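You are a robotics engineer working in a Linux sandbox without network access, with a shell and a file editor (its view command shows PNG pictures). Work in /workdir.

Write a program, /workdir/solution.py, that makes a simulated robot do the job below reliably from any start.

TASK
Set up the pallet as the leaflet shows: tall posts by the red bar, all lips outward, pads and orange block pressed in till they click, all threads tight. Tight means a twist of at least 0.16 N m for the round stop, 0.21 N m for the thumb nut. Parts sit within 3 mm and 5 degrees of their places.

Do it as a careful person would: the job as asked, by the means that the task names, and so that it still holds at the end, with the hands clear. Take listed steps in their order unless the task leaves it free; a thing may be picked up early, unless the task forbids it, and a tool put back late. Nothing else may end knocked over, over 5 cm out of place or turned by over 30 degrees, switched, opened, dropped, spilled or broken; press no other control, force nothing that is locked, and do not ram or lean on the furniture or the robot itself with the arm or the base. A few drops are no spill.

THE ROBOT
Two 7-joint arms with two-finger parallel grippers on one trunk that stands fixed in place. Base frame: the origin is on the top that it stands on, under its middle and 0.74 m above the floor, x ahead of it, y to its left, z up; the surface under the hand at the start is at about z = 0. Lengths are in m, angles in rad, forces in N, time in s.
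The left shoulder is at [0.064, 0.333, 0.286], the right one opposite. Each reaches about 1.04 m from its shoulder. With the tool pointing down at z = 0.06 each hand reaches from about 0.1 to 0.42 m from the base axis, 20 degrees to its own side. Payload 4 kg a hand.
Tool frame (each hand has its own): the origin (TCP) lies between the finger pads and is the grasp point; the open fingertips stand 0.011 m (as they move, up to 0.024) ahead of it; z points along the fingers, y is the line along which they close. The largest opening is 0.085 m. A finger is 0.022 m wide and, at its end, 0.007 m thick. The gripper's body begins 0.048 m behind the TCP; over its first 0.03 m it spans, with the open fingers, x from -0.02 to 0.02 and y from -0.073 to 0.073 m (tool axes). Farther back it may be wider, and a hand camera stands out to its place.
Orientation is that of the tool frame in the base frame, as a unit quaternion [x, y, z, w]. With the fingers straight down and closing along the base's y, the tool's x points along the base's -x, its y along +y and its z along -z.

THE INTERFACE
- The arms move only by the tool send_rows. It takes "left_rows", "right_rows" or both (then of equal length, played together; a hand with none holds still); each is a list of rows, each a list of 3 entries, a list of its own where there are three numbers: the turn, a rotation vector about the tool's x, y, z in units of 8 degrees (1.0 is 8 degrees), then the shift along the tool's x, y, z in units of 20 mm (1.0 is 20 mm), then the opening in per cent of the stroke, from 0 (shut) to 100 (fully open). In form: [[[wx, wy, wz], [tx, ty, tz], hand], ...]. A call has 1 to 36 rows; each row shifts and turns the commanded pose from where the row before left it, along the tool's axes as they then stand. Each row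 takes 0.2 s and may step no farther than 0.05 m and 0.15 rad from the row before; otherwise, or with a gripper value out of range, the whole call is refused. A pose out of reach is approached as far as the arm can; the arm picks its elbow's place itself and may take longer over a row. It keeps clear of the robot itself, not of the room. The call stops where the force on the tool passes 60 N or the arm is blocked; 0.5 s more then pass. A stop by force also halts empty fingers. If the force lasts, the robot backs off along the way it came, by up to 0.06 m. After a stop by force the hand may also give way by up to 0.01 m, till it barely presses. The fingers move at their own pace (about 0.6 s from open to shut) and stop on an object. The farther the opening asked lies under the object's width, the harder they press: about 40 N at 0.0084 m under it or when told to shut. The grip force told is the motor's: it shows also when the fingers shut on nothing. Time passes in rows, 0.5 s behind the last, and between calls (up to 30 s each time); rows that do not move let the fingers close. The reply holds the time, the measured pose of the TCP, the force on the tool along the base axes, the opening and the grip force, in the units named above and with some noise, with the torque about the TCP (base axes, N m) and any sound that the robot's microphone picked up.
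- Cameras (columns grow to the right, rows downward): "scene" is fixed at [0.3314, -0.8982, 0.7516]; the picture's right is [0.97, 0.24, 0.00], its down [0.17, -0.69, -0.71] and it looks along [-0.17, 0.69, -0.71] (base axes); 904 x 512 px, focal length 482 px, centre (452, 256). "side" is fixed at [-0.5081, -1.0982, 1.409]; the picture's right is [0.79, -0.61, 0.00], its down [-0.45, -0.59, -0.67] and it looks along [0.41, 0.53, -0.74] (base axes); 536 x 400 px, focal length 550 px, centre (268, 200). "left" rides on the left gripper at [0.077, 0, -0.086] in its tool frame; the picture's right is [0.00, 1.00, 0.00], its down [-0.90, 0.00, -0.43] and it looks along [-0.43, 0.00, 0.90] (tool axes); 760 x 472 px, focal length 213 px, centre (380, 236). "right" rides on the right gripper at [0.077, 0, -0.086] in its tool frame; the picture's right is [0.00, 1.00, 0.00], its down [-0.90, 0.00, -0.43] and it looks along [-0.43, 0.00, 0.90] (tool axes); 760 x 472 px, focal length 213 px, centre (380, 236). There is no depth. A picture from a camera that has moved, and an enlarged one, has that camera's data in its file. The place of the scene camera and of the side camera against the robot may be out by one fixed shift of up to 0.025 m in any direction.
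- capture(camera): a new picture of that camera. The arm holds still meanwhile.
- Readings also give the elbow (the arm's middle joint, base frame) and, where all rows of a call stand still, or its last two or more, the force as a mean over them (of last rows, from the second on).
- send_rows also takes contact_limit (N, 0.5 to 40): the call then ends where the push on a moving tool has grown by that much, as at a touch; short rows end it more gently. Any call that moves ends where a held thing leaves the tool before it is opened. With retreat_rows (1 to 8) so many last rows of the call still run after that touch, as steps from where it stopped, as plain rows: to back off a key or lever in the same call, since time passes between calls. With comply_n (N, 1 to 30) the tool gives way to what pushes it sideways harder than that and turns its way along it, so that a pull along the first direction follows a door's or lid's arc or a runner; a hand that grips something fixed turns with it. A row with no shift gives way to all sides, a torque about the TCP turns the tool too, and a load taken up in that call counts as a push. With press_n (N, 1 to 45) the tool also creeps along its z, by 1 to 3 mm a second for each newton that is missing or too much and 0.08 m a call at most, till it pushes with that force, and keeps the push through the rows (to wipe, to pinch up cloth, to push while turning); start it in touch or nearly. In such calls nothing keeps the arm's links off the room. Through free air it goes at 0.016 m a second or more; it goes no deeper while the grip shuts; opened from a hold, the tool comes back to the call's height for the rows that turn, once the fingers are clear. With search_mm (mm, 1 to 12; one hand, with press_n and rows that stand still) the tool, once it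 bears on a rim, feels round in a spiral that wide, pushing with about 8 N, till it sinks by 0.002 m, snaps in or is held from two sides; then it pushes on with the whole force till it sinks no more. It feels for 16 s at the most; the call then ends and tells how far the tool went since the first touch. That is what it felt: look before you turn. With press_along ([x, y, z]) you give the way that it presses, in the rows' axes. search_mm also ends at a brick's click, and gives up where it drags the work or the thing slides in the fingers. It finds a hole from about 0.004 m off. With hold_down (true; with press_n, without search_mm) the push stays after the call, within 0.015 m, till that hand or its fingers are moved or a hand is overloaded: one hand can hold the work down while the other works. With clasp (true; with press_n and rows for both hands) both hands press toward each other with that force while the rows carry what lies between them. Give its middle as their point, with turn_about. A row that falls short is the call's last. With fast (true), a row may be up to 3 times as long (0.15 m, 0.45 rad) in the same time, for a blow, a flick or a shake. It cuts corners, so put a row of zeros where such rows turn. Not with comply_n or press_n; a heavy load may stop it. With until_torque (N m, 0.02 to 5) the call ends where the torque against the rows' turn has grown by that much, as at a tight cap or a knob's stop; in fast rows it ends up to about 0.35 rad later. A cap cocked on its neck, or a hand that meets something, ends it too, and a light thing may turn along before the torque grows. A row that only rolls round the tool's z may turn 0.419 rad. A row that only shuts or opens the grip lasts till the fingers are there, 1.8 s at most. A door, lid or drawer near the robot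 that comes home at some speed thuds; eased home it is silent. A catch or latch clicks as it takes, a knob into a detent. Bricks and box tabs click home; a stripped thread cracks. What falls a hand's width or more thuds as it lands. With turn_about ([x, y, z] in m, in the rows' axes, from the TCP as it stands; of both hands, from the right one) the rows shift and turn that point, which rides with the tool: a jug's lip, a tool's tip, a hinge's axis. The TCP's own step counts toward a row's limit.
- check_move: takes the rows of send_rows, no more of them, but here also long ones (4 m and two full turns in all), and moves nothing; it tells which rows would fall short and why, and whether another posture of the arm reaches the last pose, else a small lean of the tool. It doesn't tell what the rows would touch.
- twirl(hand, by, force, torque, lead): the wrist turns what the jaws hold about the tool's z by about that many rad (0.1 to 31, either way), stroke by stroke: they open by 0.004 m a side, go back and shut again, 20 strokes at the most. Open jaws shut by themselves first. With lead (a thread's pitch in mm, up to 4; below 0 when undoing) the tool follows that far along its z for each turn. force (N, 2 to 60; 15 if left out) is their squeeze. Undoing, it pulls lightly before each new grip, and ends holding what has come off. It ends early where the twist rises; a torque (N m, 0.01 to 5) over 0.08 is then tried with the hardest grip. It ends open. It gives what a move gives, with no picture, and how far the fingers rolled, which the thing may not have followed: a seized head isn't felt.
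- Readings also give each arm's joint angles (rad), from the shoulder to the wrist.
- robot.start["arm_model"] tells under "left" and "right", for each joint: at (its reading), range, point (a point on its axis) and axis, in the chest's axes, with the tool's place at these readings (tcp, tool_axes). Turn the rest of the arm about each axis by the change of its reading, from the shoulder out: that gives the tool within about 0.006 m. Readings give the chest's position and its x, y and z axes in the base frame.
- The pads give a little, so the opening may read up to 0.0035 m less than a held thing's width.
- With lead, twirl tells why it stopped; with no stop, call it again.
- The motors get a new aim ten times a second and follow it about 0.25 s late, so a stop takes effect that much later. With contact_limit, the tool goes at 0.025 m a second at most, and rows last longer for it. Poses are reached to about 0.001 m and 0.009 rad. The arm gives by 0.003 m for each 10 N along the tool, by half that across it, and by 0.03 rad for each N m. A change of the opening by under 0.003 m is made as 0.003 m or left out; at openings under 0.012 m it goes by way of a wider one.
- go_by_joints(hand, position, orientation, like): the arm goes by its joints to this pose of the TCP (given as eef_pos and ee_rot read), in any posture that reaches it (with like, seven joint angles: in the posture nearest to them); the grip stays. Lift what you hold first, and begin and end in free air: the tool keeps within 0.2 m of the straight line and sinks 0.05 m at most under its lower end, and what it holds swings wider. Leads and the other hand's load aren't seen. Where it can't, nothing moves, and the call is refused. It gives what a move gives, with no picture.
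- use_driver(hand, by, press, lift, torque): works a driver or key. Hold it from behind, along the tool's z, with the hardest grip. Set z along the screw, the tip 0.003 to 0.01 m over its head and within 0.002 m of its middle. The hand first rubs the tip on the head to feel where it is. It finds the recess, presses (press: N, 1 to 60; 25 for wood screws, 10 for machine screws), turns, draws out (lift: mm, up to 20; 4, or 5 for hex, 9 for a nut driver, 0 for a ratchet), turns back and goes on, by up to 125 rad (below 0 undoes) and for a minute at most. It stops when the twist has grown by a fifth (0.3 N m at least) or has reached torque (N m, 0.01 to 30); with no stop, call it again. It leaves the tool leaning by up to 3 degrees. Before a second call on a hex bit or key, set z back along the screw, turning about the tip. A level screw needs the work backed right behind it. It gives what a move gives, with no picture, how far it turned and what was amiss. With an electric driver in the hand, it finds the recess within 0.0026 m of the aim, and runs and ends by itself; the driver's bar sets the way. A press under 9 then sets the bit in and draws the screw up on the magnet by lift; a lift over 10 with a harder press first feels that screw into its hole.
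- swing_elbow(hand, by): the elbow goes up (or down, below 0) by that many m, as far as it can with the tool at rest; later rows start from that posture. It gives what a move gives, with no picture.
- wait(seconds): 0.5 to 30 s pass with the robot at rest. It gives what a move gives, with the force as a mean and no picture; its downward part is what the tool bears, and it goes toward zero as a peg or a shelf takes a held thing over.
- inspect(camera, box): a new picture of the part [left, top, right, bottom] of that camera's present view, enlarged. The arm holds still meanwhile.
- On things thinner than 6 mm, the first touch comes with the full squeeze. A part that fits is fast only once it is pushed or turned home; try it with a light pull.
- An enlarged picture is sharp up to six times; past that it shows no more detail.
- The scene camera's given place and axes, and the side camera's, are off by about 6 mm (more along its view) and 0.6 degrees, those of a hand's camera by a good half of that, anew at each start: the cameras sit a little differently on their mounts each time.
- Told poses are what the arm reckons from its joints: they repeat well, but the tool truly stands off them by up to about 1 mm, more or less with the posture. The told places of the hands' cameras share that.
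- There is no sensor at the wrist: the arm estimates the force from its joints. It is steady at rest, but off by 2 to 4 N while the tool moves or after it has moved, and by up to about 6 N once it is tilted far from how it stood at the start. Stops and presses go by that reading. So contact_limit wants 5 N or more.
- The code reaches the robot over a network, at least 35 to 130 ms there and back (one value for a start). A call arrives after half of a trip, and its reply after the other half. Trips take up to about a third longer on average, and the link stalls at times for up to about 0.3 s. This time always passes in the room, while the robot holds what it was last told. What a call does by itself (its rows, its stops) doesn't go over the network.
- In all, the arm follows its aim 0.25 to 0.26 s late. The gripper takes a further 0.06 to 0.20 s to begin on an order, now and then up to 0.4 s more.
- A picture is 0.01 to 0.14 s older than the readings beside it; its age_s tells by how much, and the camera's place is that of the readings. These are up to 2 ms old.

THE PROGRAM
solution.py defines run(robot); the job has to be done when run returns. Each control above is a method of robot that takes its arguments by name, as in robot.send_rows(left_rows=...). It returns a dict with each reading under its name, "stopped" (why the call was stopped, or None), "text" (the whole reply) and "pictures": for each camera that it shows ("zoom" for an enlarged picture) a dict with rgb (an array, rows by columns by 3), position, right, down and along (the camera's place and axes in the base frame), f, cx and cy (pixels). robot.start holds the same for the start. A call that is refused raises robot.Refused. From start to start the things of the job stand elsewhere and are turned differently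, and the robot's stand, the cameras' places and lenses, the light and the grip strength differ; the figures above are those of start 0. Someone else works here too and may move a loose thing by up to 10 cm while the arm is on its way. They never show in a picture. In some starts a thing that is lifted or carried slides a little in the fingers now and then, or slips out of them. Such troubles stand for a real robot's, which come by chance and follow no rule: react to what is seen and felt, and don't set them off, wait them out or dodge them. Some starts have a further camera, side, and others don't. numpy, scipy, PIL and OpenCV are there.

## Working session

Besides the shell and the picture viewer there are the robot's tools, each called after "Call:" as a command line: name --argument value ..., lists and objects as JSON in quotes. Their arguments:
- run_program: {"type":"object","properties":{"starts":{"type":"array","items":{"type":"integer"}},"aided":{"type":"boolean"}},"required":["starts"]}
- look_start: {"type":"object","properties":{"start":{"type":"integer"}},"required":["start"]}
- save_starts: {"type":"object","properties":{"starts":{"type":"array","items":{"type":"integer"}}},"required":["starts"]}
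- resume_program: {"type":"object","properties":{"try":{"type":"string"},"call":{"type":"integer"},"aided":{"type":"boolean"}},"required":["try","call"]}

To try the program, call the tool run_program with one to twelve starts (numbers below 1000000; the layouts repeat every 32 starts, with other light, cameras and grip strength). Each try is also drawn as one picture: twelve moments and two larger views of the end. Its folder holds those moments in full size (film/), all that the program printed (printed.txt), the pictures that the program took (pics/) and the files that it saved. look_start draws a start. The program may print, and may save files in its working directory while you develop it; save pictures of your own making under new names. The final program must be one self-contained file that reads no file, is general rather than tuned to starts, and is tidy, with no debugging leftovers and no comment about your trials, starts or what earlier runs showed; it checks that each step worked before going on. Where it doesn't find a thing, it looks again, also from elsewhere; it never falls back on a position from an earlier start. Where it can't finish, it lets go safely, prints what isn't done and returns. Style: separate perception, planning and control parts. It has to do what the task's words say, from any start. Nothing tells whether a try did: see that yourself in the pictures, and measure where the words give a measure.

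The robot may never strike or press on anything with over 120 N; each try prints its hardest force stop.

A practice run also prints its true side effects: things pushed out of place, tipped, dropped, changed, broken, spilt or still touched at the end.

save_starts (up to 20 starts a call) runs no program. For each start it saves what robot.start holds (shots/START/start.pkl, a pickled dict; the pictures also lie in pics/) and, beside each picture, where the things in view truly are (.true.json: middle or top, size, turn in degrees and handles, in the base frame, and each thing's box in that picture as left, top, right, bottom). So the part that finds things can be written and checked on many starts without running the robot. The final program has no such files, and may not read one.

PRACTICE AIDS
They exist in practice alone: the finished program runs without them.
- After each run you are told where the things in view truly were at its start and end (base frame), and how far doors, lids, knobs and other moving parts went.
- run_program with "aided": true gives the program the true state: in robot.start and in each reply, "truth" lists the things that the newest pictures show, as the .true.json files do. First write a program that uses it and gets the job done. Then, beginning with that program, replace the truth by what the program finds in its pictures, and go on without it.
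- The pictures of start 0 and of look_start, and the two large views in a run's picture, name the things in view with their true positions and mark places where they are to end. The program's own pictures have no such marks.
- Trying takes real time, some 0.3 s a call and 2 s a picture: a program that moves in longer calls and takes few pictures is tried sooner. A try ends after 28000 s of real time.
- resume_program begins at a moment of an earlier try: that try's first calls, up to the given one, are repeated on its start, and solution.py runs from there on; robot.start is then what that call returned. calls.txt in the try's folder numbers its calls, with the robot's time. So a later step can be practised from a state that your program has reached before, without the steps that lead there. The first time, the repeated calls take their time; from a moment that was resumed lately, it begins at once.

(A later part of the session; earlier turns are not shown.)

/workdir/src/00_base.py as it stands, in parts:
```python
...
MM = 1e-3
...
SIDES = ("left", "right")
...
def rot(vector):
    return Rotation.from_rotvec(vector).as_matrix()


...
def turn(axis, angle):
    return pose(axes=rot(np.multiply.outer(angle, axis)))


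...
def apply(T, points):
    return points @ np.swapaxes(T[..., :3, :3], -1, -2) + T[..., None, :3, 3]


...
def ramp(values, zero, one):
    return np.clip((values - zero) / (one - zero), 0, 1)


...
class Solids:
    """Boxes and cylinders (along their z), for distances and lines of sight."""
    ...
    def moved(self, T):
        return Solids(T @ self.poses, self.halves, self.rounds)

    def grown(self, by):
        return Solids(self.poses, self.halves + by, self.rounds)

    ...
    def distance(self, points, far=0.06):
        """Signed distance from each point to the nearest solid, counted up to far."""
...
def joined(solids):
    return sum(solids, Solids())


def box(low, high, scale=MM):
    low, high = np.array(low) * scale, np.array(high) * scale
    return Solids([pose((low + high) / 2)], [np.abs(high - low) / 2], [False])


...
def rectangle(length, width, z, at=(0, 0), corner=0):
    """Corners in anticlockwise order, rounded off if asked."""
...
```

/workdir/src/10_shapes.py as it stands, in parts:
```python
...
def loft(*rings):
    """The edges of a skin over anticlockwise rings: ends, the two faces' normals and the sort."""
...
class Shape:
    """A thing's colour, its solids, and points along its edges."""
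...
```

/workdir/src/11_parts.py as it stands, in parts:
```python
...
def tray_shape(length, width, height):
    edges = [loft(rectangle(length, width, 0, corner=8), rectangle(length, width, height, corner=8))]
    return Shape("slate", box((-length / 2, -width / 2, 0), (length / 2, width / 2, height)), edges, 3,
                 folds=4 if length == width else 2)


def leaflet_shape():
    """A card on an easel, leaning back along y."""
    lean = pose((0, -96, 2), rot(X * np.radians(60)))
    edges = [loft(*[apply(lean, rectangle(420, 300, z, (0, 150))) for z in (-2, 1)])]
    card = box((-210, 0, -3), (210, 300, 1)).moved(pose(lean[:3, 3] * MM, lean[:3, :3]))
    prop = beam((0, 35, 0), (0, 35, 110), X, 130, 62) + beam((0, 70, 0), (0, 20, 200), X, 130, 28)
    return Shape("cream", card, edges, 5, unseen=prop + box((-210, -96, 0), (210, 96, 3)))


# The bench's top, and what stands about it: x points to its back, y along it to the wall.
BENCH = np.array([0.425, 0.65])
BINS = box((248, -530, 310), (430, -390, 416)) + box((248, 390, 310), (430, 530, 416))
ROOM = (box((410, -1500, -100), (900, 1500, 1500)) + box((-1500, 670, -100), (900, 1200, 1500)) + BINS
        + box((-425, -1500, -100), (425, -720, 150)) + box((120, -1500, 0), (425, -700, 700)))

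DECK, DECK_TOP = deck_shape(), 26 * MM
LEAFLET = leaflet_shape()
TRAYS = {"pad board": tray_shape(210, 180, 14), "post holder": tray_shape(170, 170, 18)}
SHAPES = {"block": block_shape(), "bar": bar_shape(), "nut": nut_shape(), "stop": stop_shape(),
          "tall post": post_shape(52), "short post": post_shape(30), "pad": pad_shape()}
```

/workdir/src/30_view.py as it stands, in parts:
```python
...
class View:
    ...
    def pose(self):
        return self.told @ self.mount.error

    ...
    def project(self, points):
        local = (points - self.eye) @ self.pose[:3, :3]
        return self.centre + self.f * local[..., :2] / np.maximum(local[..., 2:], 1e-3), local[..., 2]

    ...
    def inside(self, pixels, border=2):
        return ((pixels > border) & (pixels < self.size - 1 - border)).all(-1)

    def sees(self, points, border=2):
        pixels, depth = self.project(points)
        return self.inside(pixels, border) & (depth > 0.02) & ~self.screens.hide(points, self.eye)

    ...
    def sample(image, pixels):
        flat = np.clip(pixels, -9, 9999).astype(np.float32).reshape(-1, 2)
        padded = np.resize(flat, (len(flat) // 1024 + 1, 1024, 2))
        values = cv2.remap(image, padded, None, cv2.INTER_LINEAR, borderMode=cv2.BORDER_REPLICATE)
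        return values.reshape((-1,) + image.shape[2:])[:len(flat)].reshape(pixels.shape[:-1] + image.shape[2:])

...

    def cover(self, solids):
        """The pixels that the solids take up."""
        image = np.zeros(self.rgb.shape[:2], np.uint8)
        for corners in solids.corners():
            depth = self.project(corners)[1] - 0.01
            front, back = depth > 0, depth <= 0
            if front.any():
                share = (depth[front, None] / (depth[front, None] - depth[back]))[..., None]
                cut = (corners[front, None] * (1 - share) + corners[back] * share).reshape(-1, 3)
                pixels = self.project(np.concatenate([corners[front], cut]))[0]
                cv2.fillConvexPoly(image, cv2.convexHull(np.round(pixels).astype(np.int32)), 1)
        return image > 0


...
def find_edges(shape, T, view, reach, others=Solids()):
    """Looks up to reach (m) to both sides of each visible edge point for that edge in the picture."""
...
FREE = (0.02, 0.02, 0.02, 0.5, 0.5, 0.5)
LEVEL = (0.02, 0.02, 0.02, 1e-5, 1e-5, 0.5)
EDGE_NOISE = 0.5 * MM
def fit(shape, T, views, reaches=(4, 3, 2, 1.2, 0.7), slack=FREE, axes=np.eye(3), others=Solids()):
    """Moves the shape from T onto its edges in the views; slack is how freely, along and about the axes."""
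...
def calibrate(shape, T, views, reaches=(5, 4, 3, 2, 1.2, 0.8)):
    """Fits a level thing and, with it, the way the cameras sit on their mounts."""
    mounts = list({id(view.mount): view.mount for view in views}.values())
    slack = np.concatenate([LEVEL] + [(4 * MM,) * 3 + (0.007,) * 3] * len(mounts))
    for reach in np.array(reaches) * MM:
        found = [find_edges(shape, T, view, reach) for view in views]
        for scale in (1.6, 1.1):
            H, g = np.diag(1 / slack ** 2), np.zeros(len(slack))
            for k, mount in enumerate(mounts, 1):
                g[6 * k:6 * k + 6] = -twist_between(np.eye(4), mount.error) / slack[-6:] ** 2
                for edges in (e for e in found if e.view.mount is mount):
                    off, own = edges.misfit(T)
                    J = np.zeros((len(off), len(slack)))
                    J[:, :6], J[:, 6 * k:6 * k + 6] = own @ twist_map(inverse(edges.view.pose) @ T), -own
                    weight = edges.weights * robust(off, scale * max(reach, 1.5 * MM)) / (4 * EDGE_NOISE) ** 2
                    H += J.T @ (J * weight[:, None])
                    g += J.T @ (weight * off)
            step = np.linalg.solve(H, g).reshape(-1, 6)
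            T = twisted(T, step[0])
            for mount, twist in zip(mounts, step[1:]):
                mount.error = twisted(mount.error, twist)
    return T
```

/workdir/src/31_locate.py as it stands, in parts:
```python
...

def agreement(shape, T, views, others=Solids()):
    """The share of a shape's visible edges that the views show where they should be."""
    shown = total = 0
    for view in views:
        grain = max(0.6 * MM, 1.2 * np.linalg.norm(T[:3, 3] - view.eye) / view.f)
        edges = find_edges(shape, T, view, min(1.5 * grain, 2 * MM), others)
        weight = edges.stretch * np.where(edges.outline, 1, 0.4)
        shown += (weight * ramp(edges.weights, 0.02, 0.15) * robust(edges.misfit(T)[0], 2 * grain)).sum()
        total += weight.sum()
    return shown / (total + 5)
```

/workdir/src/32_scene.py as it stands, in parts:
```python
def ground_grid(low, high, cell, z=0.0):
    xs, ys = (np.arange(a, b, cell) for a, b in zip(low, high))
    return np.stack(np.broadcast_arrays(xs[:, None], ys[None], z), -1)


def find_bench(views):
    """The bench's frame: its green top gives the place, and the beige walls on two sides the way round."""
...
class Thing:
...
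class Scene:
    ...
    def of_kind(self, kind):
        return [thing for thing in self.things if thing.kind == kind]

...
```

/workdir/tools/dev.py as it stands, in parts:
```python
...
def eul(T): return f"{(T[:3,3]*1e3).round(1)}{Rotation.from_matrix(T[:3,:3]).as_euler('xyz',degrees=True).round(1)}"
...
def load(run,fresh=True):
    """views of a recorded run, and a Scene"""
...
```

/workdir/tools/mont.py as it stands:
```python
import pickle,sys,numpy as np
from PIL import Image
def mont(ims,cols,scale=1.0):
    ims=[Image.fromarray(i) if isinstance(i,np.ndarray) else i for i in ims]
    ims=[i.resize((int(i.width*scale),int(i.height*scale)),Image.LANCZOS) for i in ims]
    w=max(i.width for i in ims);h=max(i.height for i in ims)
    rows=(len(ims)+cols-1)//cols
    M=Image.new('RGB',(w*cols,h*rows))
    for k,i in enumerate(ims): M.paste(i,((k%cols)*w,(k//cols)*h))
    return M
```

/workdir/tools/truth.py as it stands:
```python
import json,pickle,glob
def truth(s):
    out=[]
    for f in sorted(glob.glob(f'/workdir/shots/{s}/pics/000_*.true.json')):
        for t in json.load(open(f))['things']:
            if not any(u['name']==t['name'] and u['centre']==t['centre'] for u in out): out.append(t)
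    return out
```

View /workdir/view/a.png

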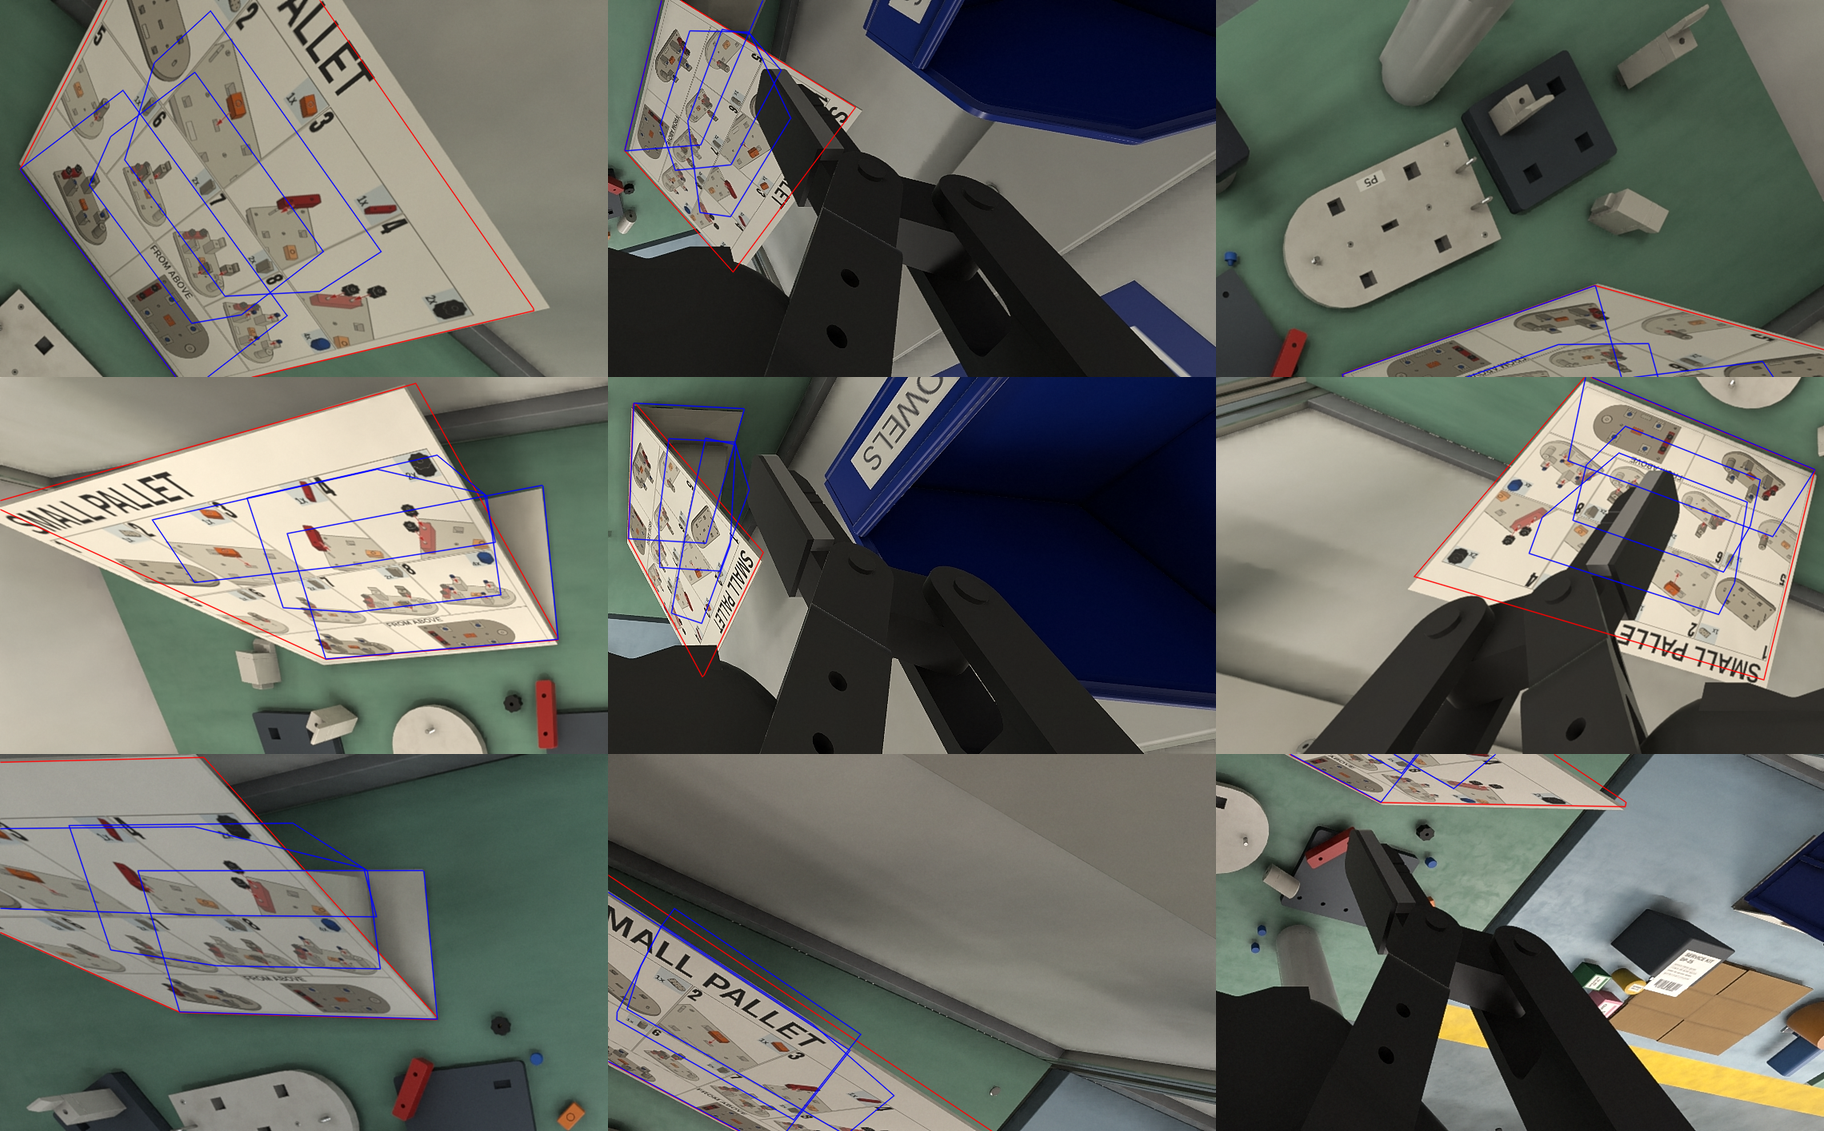

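```bash
cd /workdir && python3 - <<'E'
p='src/11_parts.py'; s=open(p).read()
a=s.index('def leaflet_shape'); b=s.index('DECK, DECK_TOP')
s=s[:a]+'''def leaflet_shape():
    """A card that leans back along y over its flat foot."""
    lean = pose((0, -95, 1), rot(X * np.radians(62)))
    edges = [loft(*[apply(lean, rectangle(420, 298, z, (0, 149))) for z in (-1, 1)])]
    card = box((-210, 0, -3), (210, 298, 1)).moved(pose(lean[:3, 3] * MM, lean[:3, :3]))
    return Shape("cream", card + box((-210, -96, -2), (210, 96, 2)), edges, 6)


# The bench's top, and what stands about it: x points to its back, y along it to the wall.
BENCH = np.array([0.425, 0.65])
BENCH_TOP = Shape("bench", box((-425, -650, -30), (425, 650, 0)), [loft(*[rectangle(850, 1300, z) for z in (-30, 0)])], 12)
ROOM = (box((410, -1500, -100), (900, 1500, 1500)) + box((-1500, 670, -100), (900, 1200, 1500))
        + box((248, -530, 310), (430, -390, 416)) + box((248, 390, 310), (430, 530, 416))
        + box((-425, -1500, -100), (425, -720, 150)) + box((150, -1500, 0), (425, -720, 700)))

'''+s[b:]
open(p,'w').write(s)
E
cat > src/33_find.py <<'E'


def evidence_for(colour, points, views, screens=Solids()):
    """How much of that colour each view shows at each point (NaN where it does not show the point)."""
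    shown = np.full((len(views), len(points)), np.nan, np.float32)
    for row, view in zip(shown, views):
        pixels, depth = view.project(points)
        seen = np.flatnonzero(view.inside(pixels) & (depth > 0.02))
        mask = np.where(view.screened() | view.cover(screens), np.nan, view.mask(colour))
        row[seen] = view.sample(mask, pixels[seen])
    return shown


def sweep(shape, z, levels, views, scene, screens):
    """Finds a large level thing by laying its sections at some heights over the bench, turned every way."""
    cell, reach = 0.01, int(shape.radius / 0.01) + 4
    grid = ground_grid(-BENCH, BENCH, cell)
    around = ground_grid([-reach * cell] * 2, [(reach + 0.5) * cell] * 2, cell)
    yaws = np.arange(0, 2 * np.pi / shape.folds, 0.06)
    scores = np.zeros((len(yaws),) + grid.shape[:2], np.float32)
    for level in levels:
        shown = evidence_for(shape.colour, apply(scene.bench, grid.reshape(-1, 3)) + level * Z, views, screens)
        count = np.isfinite(shown).sum(0)
        everywhere = ramp(np.nansum(shown, 0) / np.maximum(count, 1), 0.3, 0.8) - 0.5
        evidence = np.where(count > 0, everywhere, 0).reshape(grid.shape[:2]).astype(np.float32)
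        for score, yaw in zip(scores, yaws):
            away = shape.solids.moved(pose(z * Z, rot(yaw * Z))).distance(around + level * Z)
            stencil = np.where(away < 0.5 * cell, 1, np.where((away > cell) & (away < 3 * cell), -0.5, 0))
            score += cv2.filter2D(evidence, -1, stencil.astype(np.float32), borderType=cv2.BORDER_CONSTANT)
    k, *where = np.unravel_index(scores.argmax(), scores.shape)
    return scene.bench @ pose(grid[tuple(where)] + z * Z, rot(yaws[k] * Z))


def find_large(kind, views, scene):
    """The leaflet, the deck or a tray, if the views show it."""
    shape, z, levels = LARGE[kind]
    others = joined(thing.shape.solids.moved(thing.pose) for thing in scene.things if thing.kind in LARGE)
    T = sweep(shape, z, levels, views, scene, joined(thing.bulk for thing in scene.of_kind("leaflet")))
    views = [view for view in views if view.sees(apply(T, shape.points[::5])).mean() > 0.1]
    starts = [T, T @ turn(Z, np.pi)] if shape is DECK else [T]
    fits = [fit(shape, start, views, (20, 12, 8, 5, 3), LEVEL, others=others) for start in starts]
    score, T = max(((agreement(shape, T, views, others, 3 * MM), T) for T in fits), key=lambda item: item[0])
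    return Thing(kind, shape, T, score)
E
python3 - <<'E'
p='/workdir/src/11_parts.py'; s=open(p).read()
s=s.replace('''LEAFLET = leaflet_shape()
TRAYS = {"pad board": tray_shape(210, 180, 14), "post holder": tray_shape(170, 170, 18)}
''','''# The large things: their shape, the height of its origin, and the heights at which to look for it.
LARGE = {"leaflet": (leaflet_shape(), 0, (0.001, 0.05, 0.1, 0.15, 0.2, 0.25)), "deck": (DECK, DECK_TOP, (0.025,)),
         "pad board": (tray_shape(210, 180, 14), 0, (0.013,)), "post holder": (tray_shape(170, 170, 18), 0, (0.017,))}
''')
open(p,'w').write(s)
p='/workdir/src/30_view.py'; s=open(p).read()
s=s.replace('''    def cover(self, solids):''','''    @functools.lru_cache(maxsize=64)
    def screened(self):
        return self.cover(self.screens.grown(3 * MM))

    def cover(self, solids):''')
open(p,'w').write(s)
p='/workdir/src/31_locate.py'; s=open(p).read()
s=s.replace('''def agreement(shape, T, views, others=Solids()):''','''def agreement(shape, T, views, others=Solids(), finest=0.6 * MM):''')
s=s.replace('''        grain = max(0.6 * MM, 1.2 * np.linalg.norm(T[:3, 3] - view.eye) / view.f)
        edges = find_edges(shape, T, view, min(1.5 * grain, 2 * MM), others)''','''        grain = max(finest, 1.2 * np.linalg.norm(T[:3, 3] - view.eye) / view.f)
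        edges = find_edges(shape, T, view, min(1.5 * grain, max(2 * MM, 2 * finest)), others)''')
open(p,'w').write(s)
p='/workdir/src/30_view.py'; s=open(p).read()
s=s.replace("LEVEL = (0.02, 0.02, 0.02, 1e-5, 1e-5, 0.5)","LEVEL = (0.02, 0.02, 1e-5, 1e-5, 1e-5, 0.5)")
s=s.replace("slack = np.concatenate([LEVEL] + [","slack = np.concatenate([(0.02, 0.02, 0.4 * MM, 1e-5, 1e-5, 0.5)] + [")
open(p,'w').write(s)
E
cat > /tmp/a.py <<'E'
exec(open('/workdir/tools/dev.py').read())
from truth import truth
for run in sorted(glob.glob('runs/01[12]_*')):
    s=int(run.split('start')[1]); views,sc,d=load(run[5:]); tr=truth(s)
    t0=time.time()
    sc.bench=find_bench(views[:4] if views[3].camera=='side' else views[:3]); b0=sc.bench
    vs=[v for v in views if v.camera in SIDES]
    sc.bench=fit(BENCH_TOP,sc.bench,vs,(40,25,15,8),LEVEL)
    print(s,'bench',eul(b0),eul(sc.bench),round(time.time()-t0,1))
    for kind in LARGE:
        t0=time.time(); th=find_large(kind,vs,sc); sc.things.append(th)
        t=[x for x in tr if x['name']=={'deck':'pallet deck'}.get(kind,kind)]
        yaw=np.degrees(np.arctan2(th.pose[1,0],th.pose[0,0]))
        print('   ',kind,round(th.score,2),((th.pose[:2,3]-t[0]['centre'][:2])*1e3).round(),round((yaw-t[0]['yaw']+180)%360-180),round(time.time()-t0,1)) if t else print('   ',kind,round(th.score,2),eul(th.pose))
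E
PYTHONPATH=$PYTHONPATH:tools python3 /tmp/a.py
```

```text
11 bench [ 344.3 -161.     0. ][0.  0.  1.5] [ 332.5 -199.6   -0.3][0.  0.  0.1] 1.1
    leaflet 0.45 [ 594.4 -204.3   -0.3][ 0.  -0.  99.6]
    deck 0.83 [-1. -1.] 0 0.4
    pad board 0.72 [ 300.3 -481.2   -0.4][ 0.   0.  85.3]
    post holder 0.41 [ 297.  -493.8   -0.3][ 0.  -0.  84.9]
17 bench [ 320. -200.    0.][0. 0. 0.] [ 327.3 -195.9    0. ][0.  0.  0.3] 1.1
    leaflet 0.64 [4. 1.] 0 1.2
    deck 0.47 [-1.  5.] 1 0.5
    pad board 0.5 [ 293.4 -504.2    0. ][ 0.  -0.  90.3]
    post holder 0.5 [ 290.  -522.6    0. ][0.  0.  0.5]
23 bench [ 120. -250.    0.][  0.   0. 180.] [ 116.9 -249.3   -0.2][   0.    -0.  -179.9] 1.0
    leaflet 0.61 [-117.6 -299.9   -0.2][ 0.   0.  95.2]
    deck 0.47 [-1.  1.] 0 0.5
    pad board 0.57 [-1.  2.] -180 0.3
    post holder 0.49 [1. 3.] 91 0.2
19 bench [ 320. -100.    0.][0. 0. 0.] [ 327.1 -105.5    0. ][-0.  -0.   0.1] 0.9
    leaflet 0.34 [ 1. 14.] -179 1.2
    deck 0.49 [-1.  6.] -1 0.4
    pad board 0.49 [ 290.8 -405.5    0. ][-0.   0.  89.5]
    post holder 0.47 [ 289.6 -425.3    0. ][-0.  -0.  -0.7]
24 bench [ 320. -110.    0.][0. 0. 0.] [ 323.  -100.7   -0.2][-0.  -0.  -0.1] 0.9
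    leaflet 0.39 [ 2. -1.] 180 1.2
    deck 0.62 [-2.  4.] 0 0.4
    pad board 0.55 [ 302.7 -385.2   -0.2][-0.   0.  95.3]
    post holder 0.47 [288.8 191.7  -0.3][-0.  -0.   1.8]
28 bench [ 150. -270.    0.][  0.   0. 180.] [ 122.4 -250.6   -0.1][ -0.    0.  179.6] 0.9
    leaflet 0.71 [-140.7 -316.4   -0.1][-0.  -0.  93.5]
    deck 0.52 [4. 2.] -1 0.4
    pad board 0.54 [4. 3.] 180 0.3
    post holder 0.57 [ 3. -0.] 89 0.1
29 bench [340. -40.   0.][0. 0. 0.] [328.8 -51.9  -0.2][-0.  0. -0.] 0.8
    leaflet 0.61 [-1. -0.] 0 1.2
    deck 0.7 [0. 0.] -1 0.4
    pad board 0.67 [ 287.8 -354.6   -0.2][ 0.   0.  89.8]
    post holder 0.6 [290.4 240.3  -0.2][-0.  0.  1.]
30 bench [270. -40.   0.][0. 0. 0.] [273.2 -56.8  -0.2][-0.   0.   0.2] 0.8
    leaflet 0.58 [-2. -3.] 0 1.1
    deck 0.72 [-1. -2.] 0 0.4
    pad board 0.57 [ 238.4 -357.    -0.1][ 0.   0.  89.6]
    post holder 0.48 [ 238.  -365.9   -0.2][ 0.   0.  90.9]
4 bench [270. 150.   0.][0. 0. 0.] [275.3 152.5   0. ][-0.  -0.  -0.4] 0.9
    leaflet 0.58 [-1.  3.] 0 1.2
    deck 0.73 [-1.  4.] -1 0.4
    pad board 0.52 [-3. -3.] -180 0.3
    post holder 0.44 [ 240.6 -174.4    0. ][-0.   0.  89.6]
5 bench [330.  90.   0.][0. 0. 0.] [323.7 100.   -0.3][-0.  -0.  -0.5] 0.9
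    leaflet 0.32 [595.8 132.9  -0.3][-0.   0.  93.8]
    deck 0.82 [-1.  1.] 0 0.5
    pad board 0.82 [ 332.4 -235.6   -0.2][-0.   0.  99.6]
    post holder 0.84 [-0. -0.] 89 0.1
9 bench [330. 100.   0.][0. 0. 0.] [322.2  96.9   0.1][ 0.  -0.   0.1] 0.9
    leaflet 0.5 [-4.  3.] 0 1.2
    deck 0.55 [1. 4.] 0 0.4
    pad board 0.25 [265.1 401.3   0.1][ 0.  -0.   0.5]
    post holder 0.4 [284.5 396.3   0.1][ 0.  -0.  -0.1]
```

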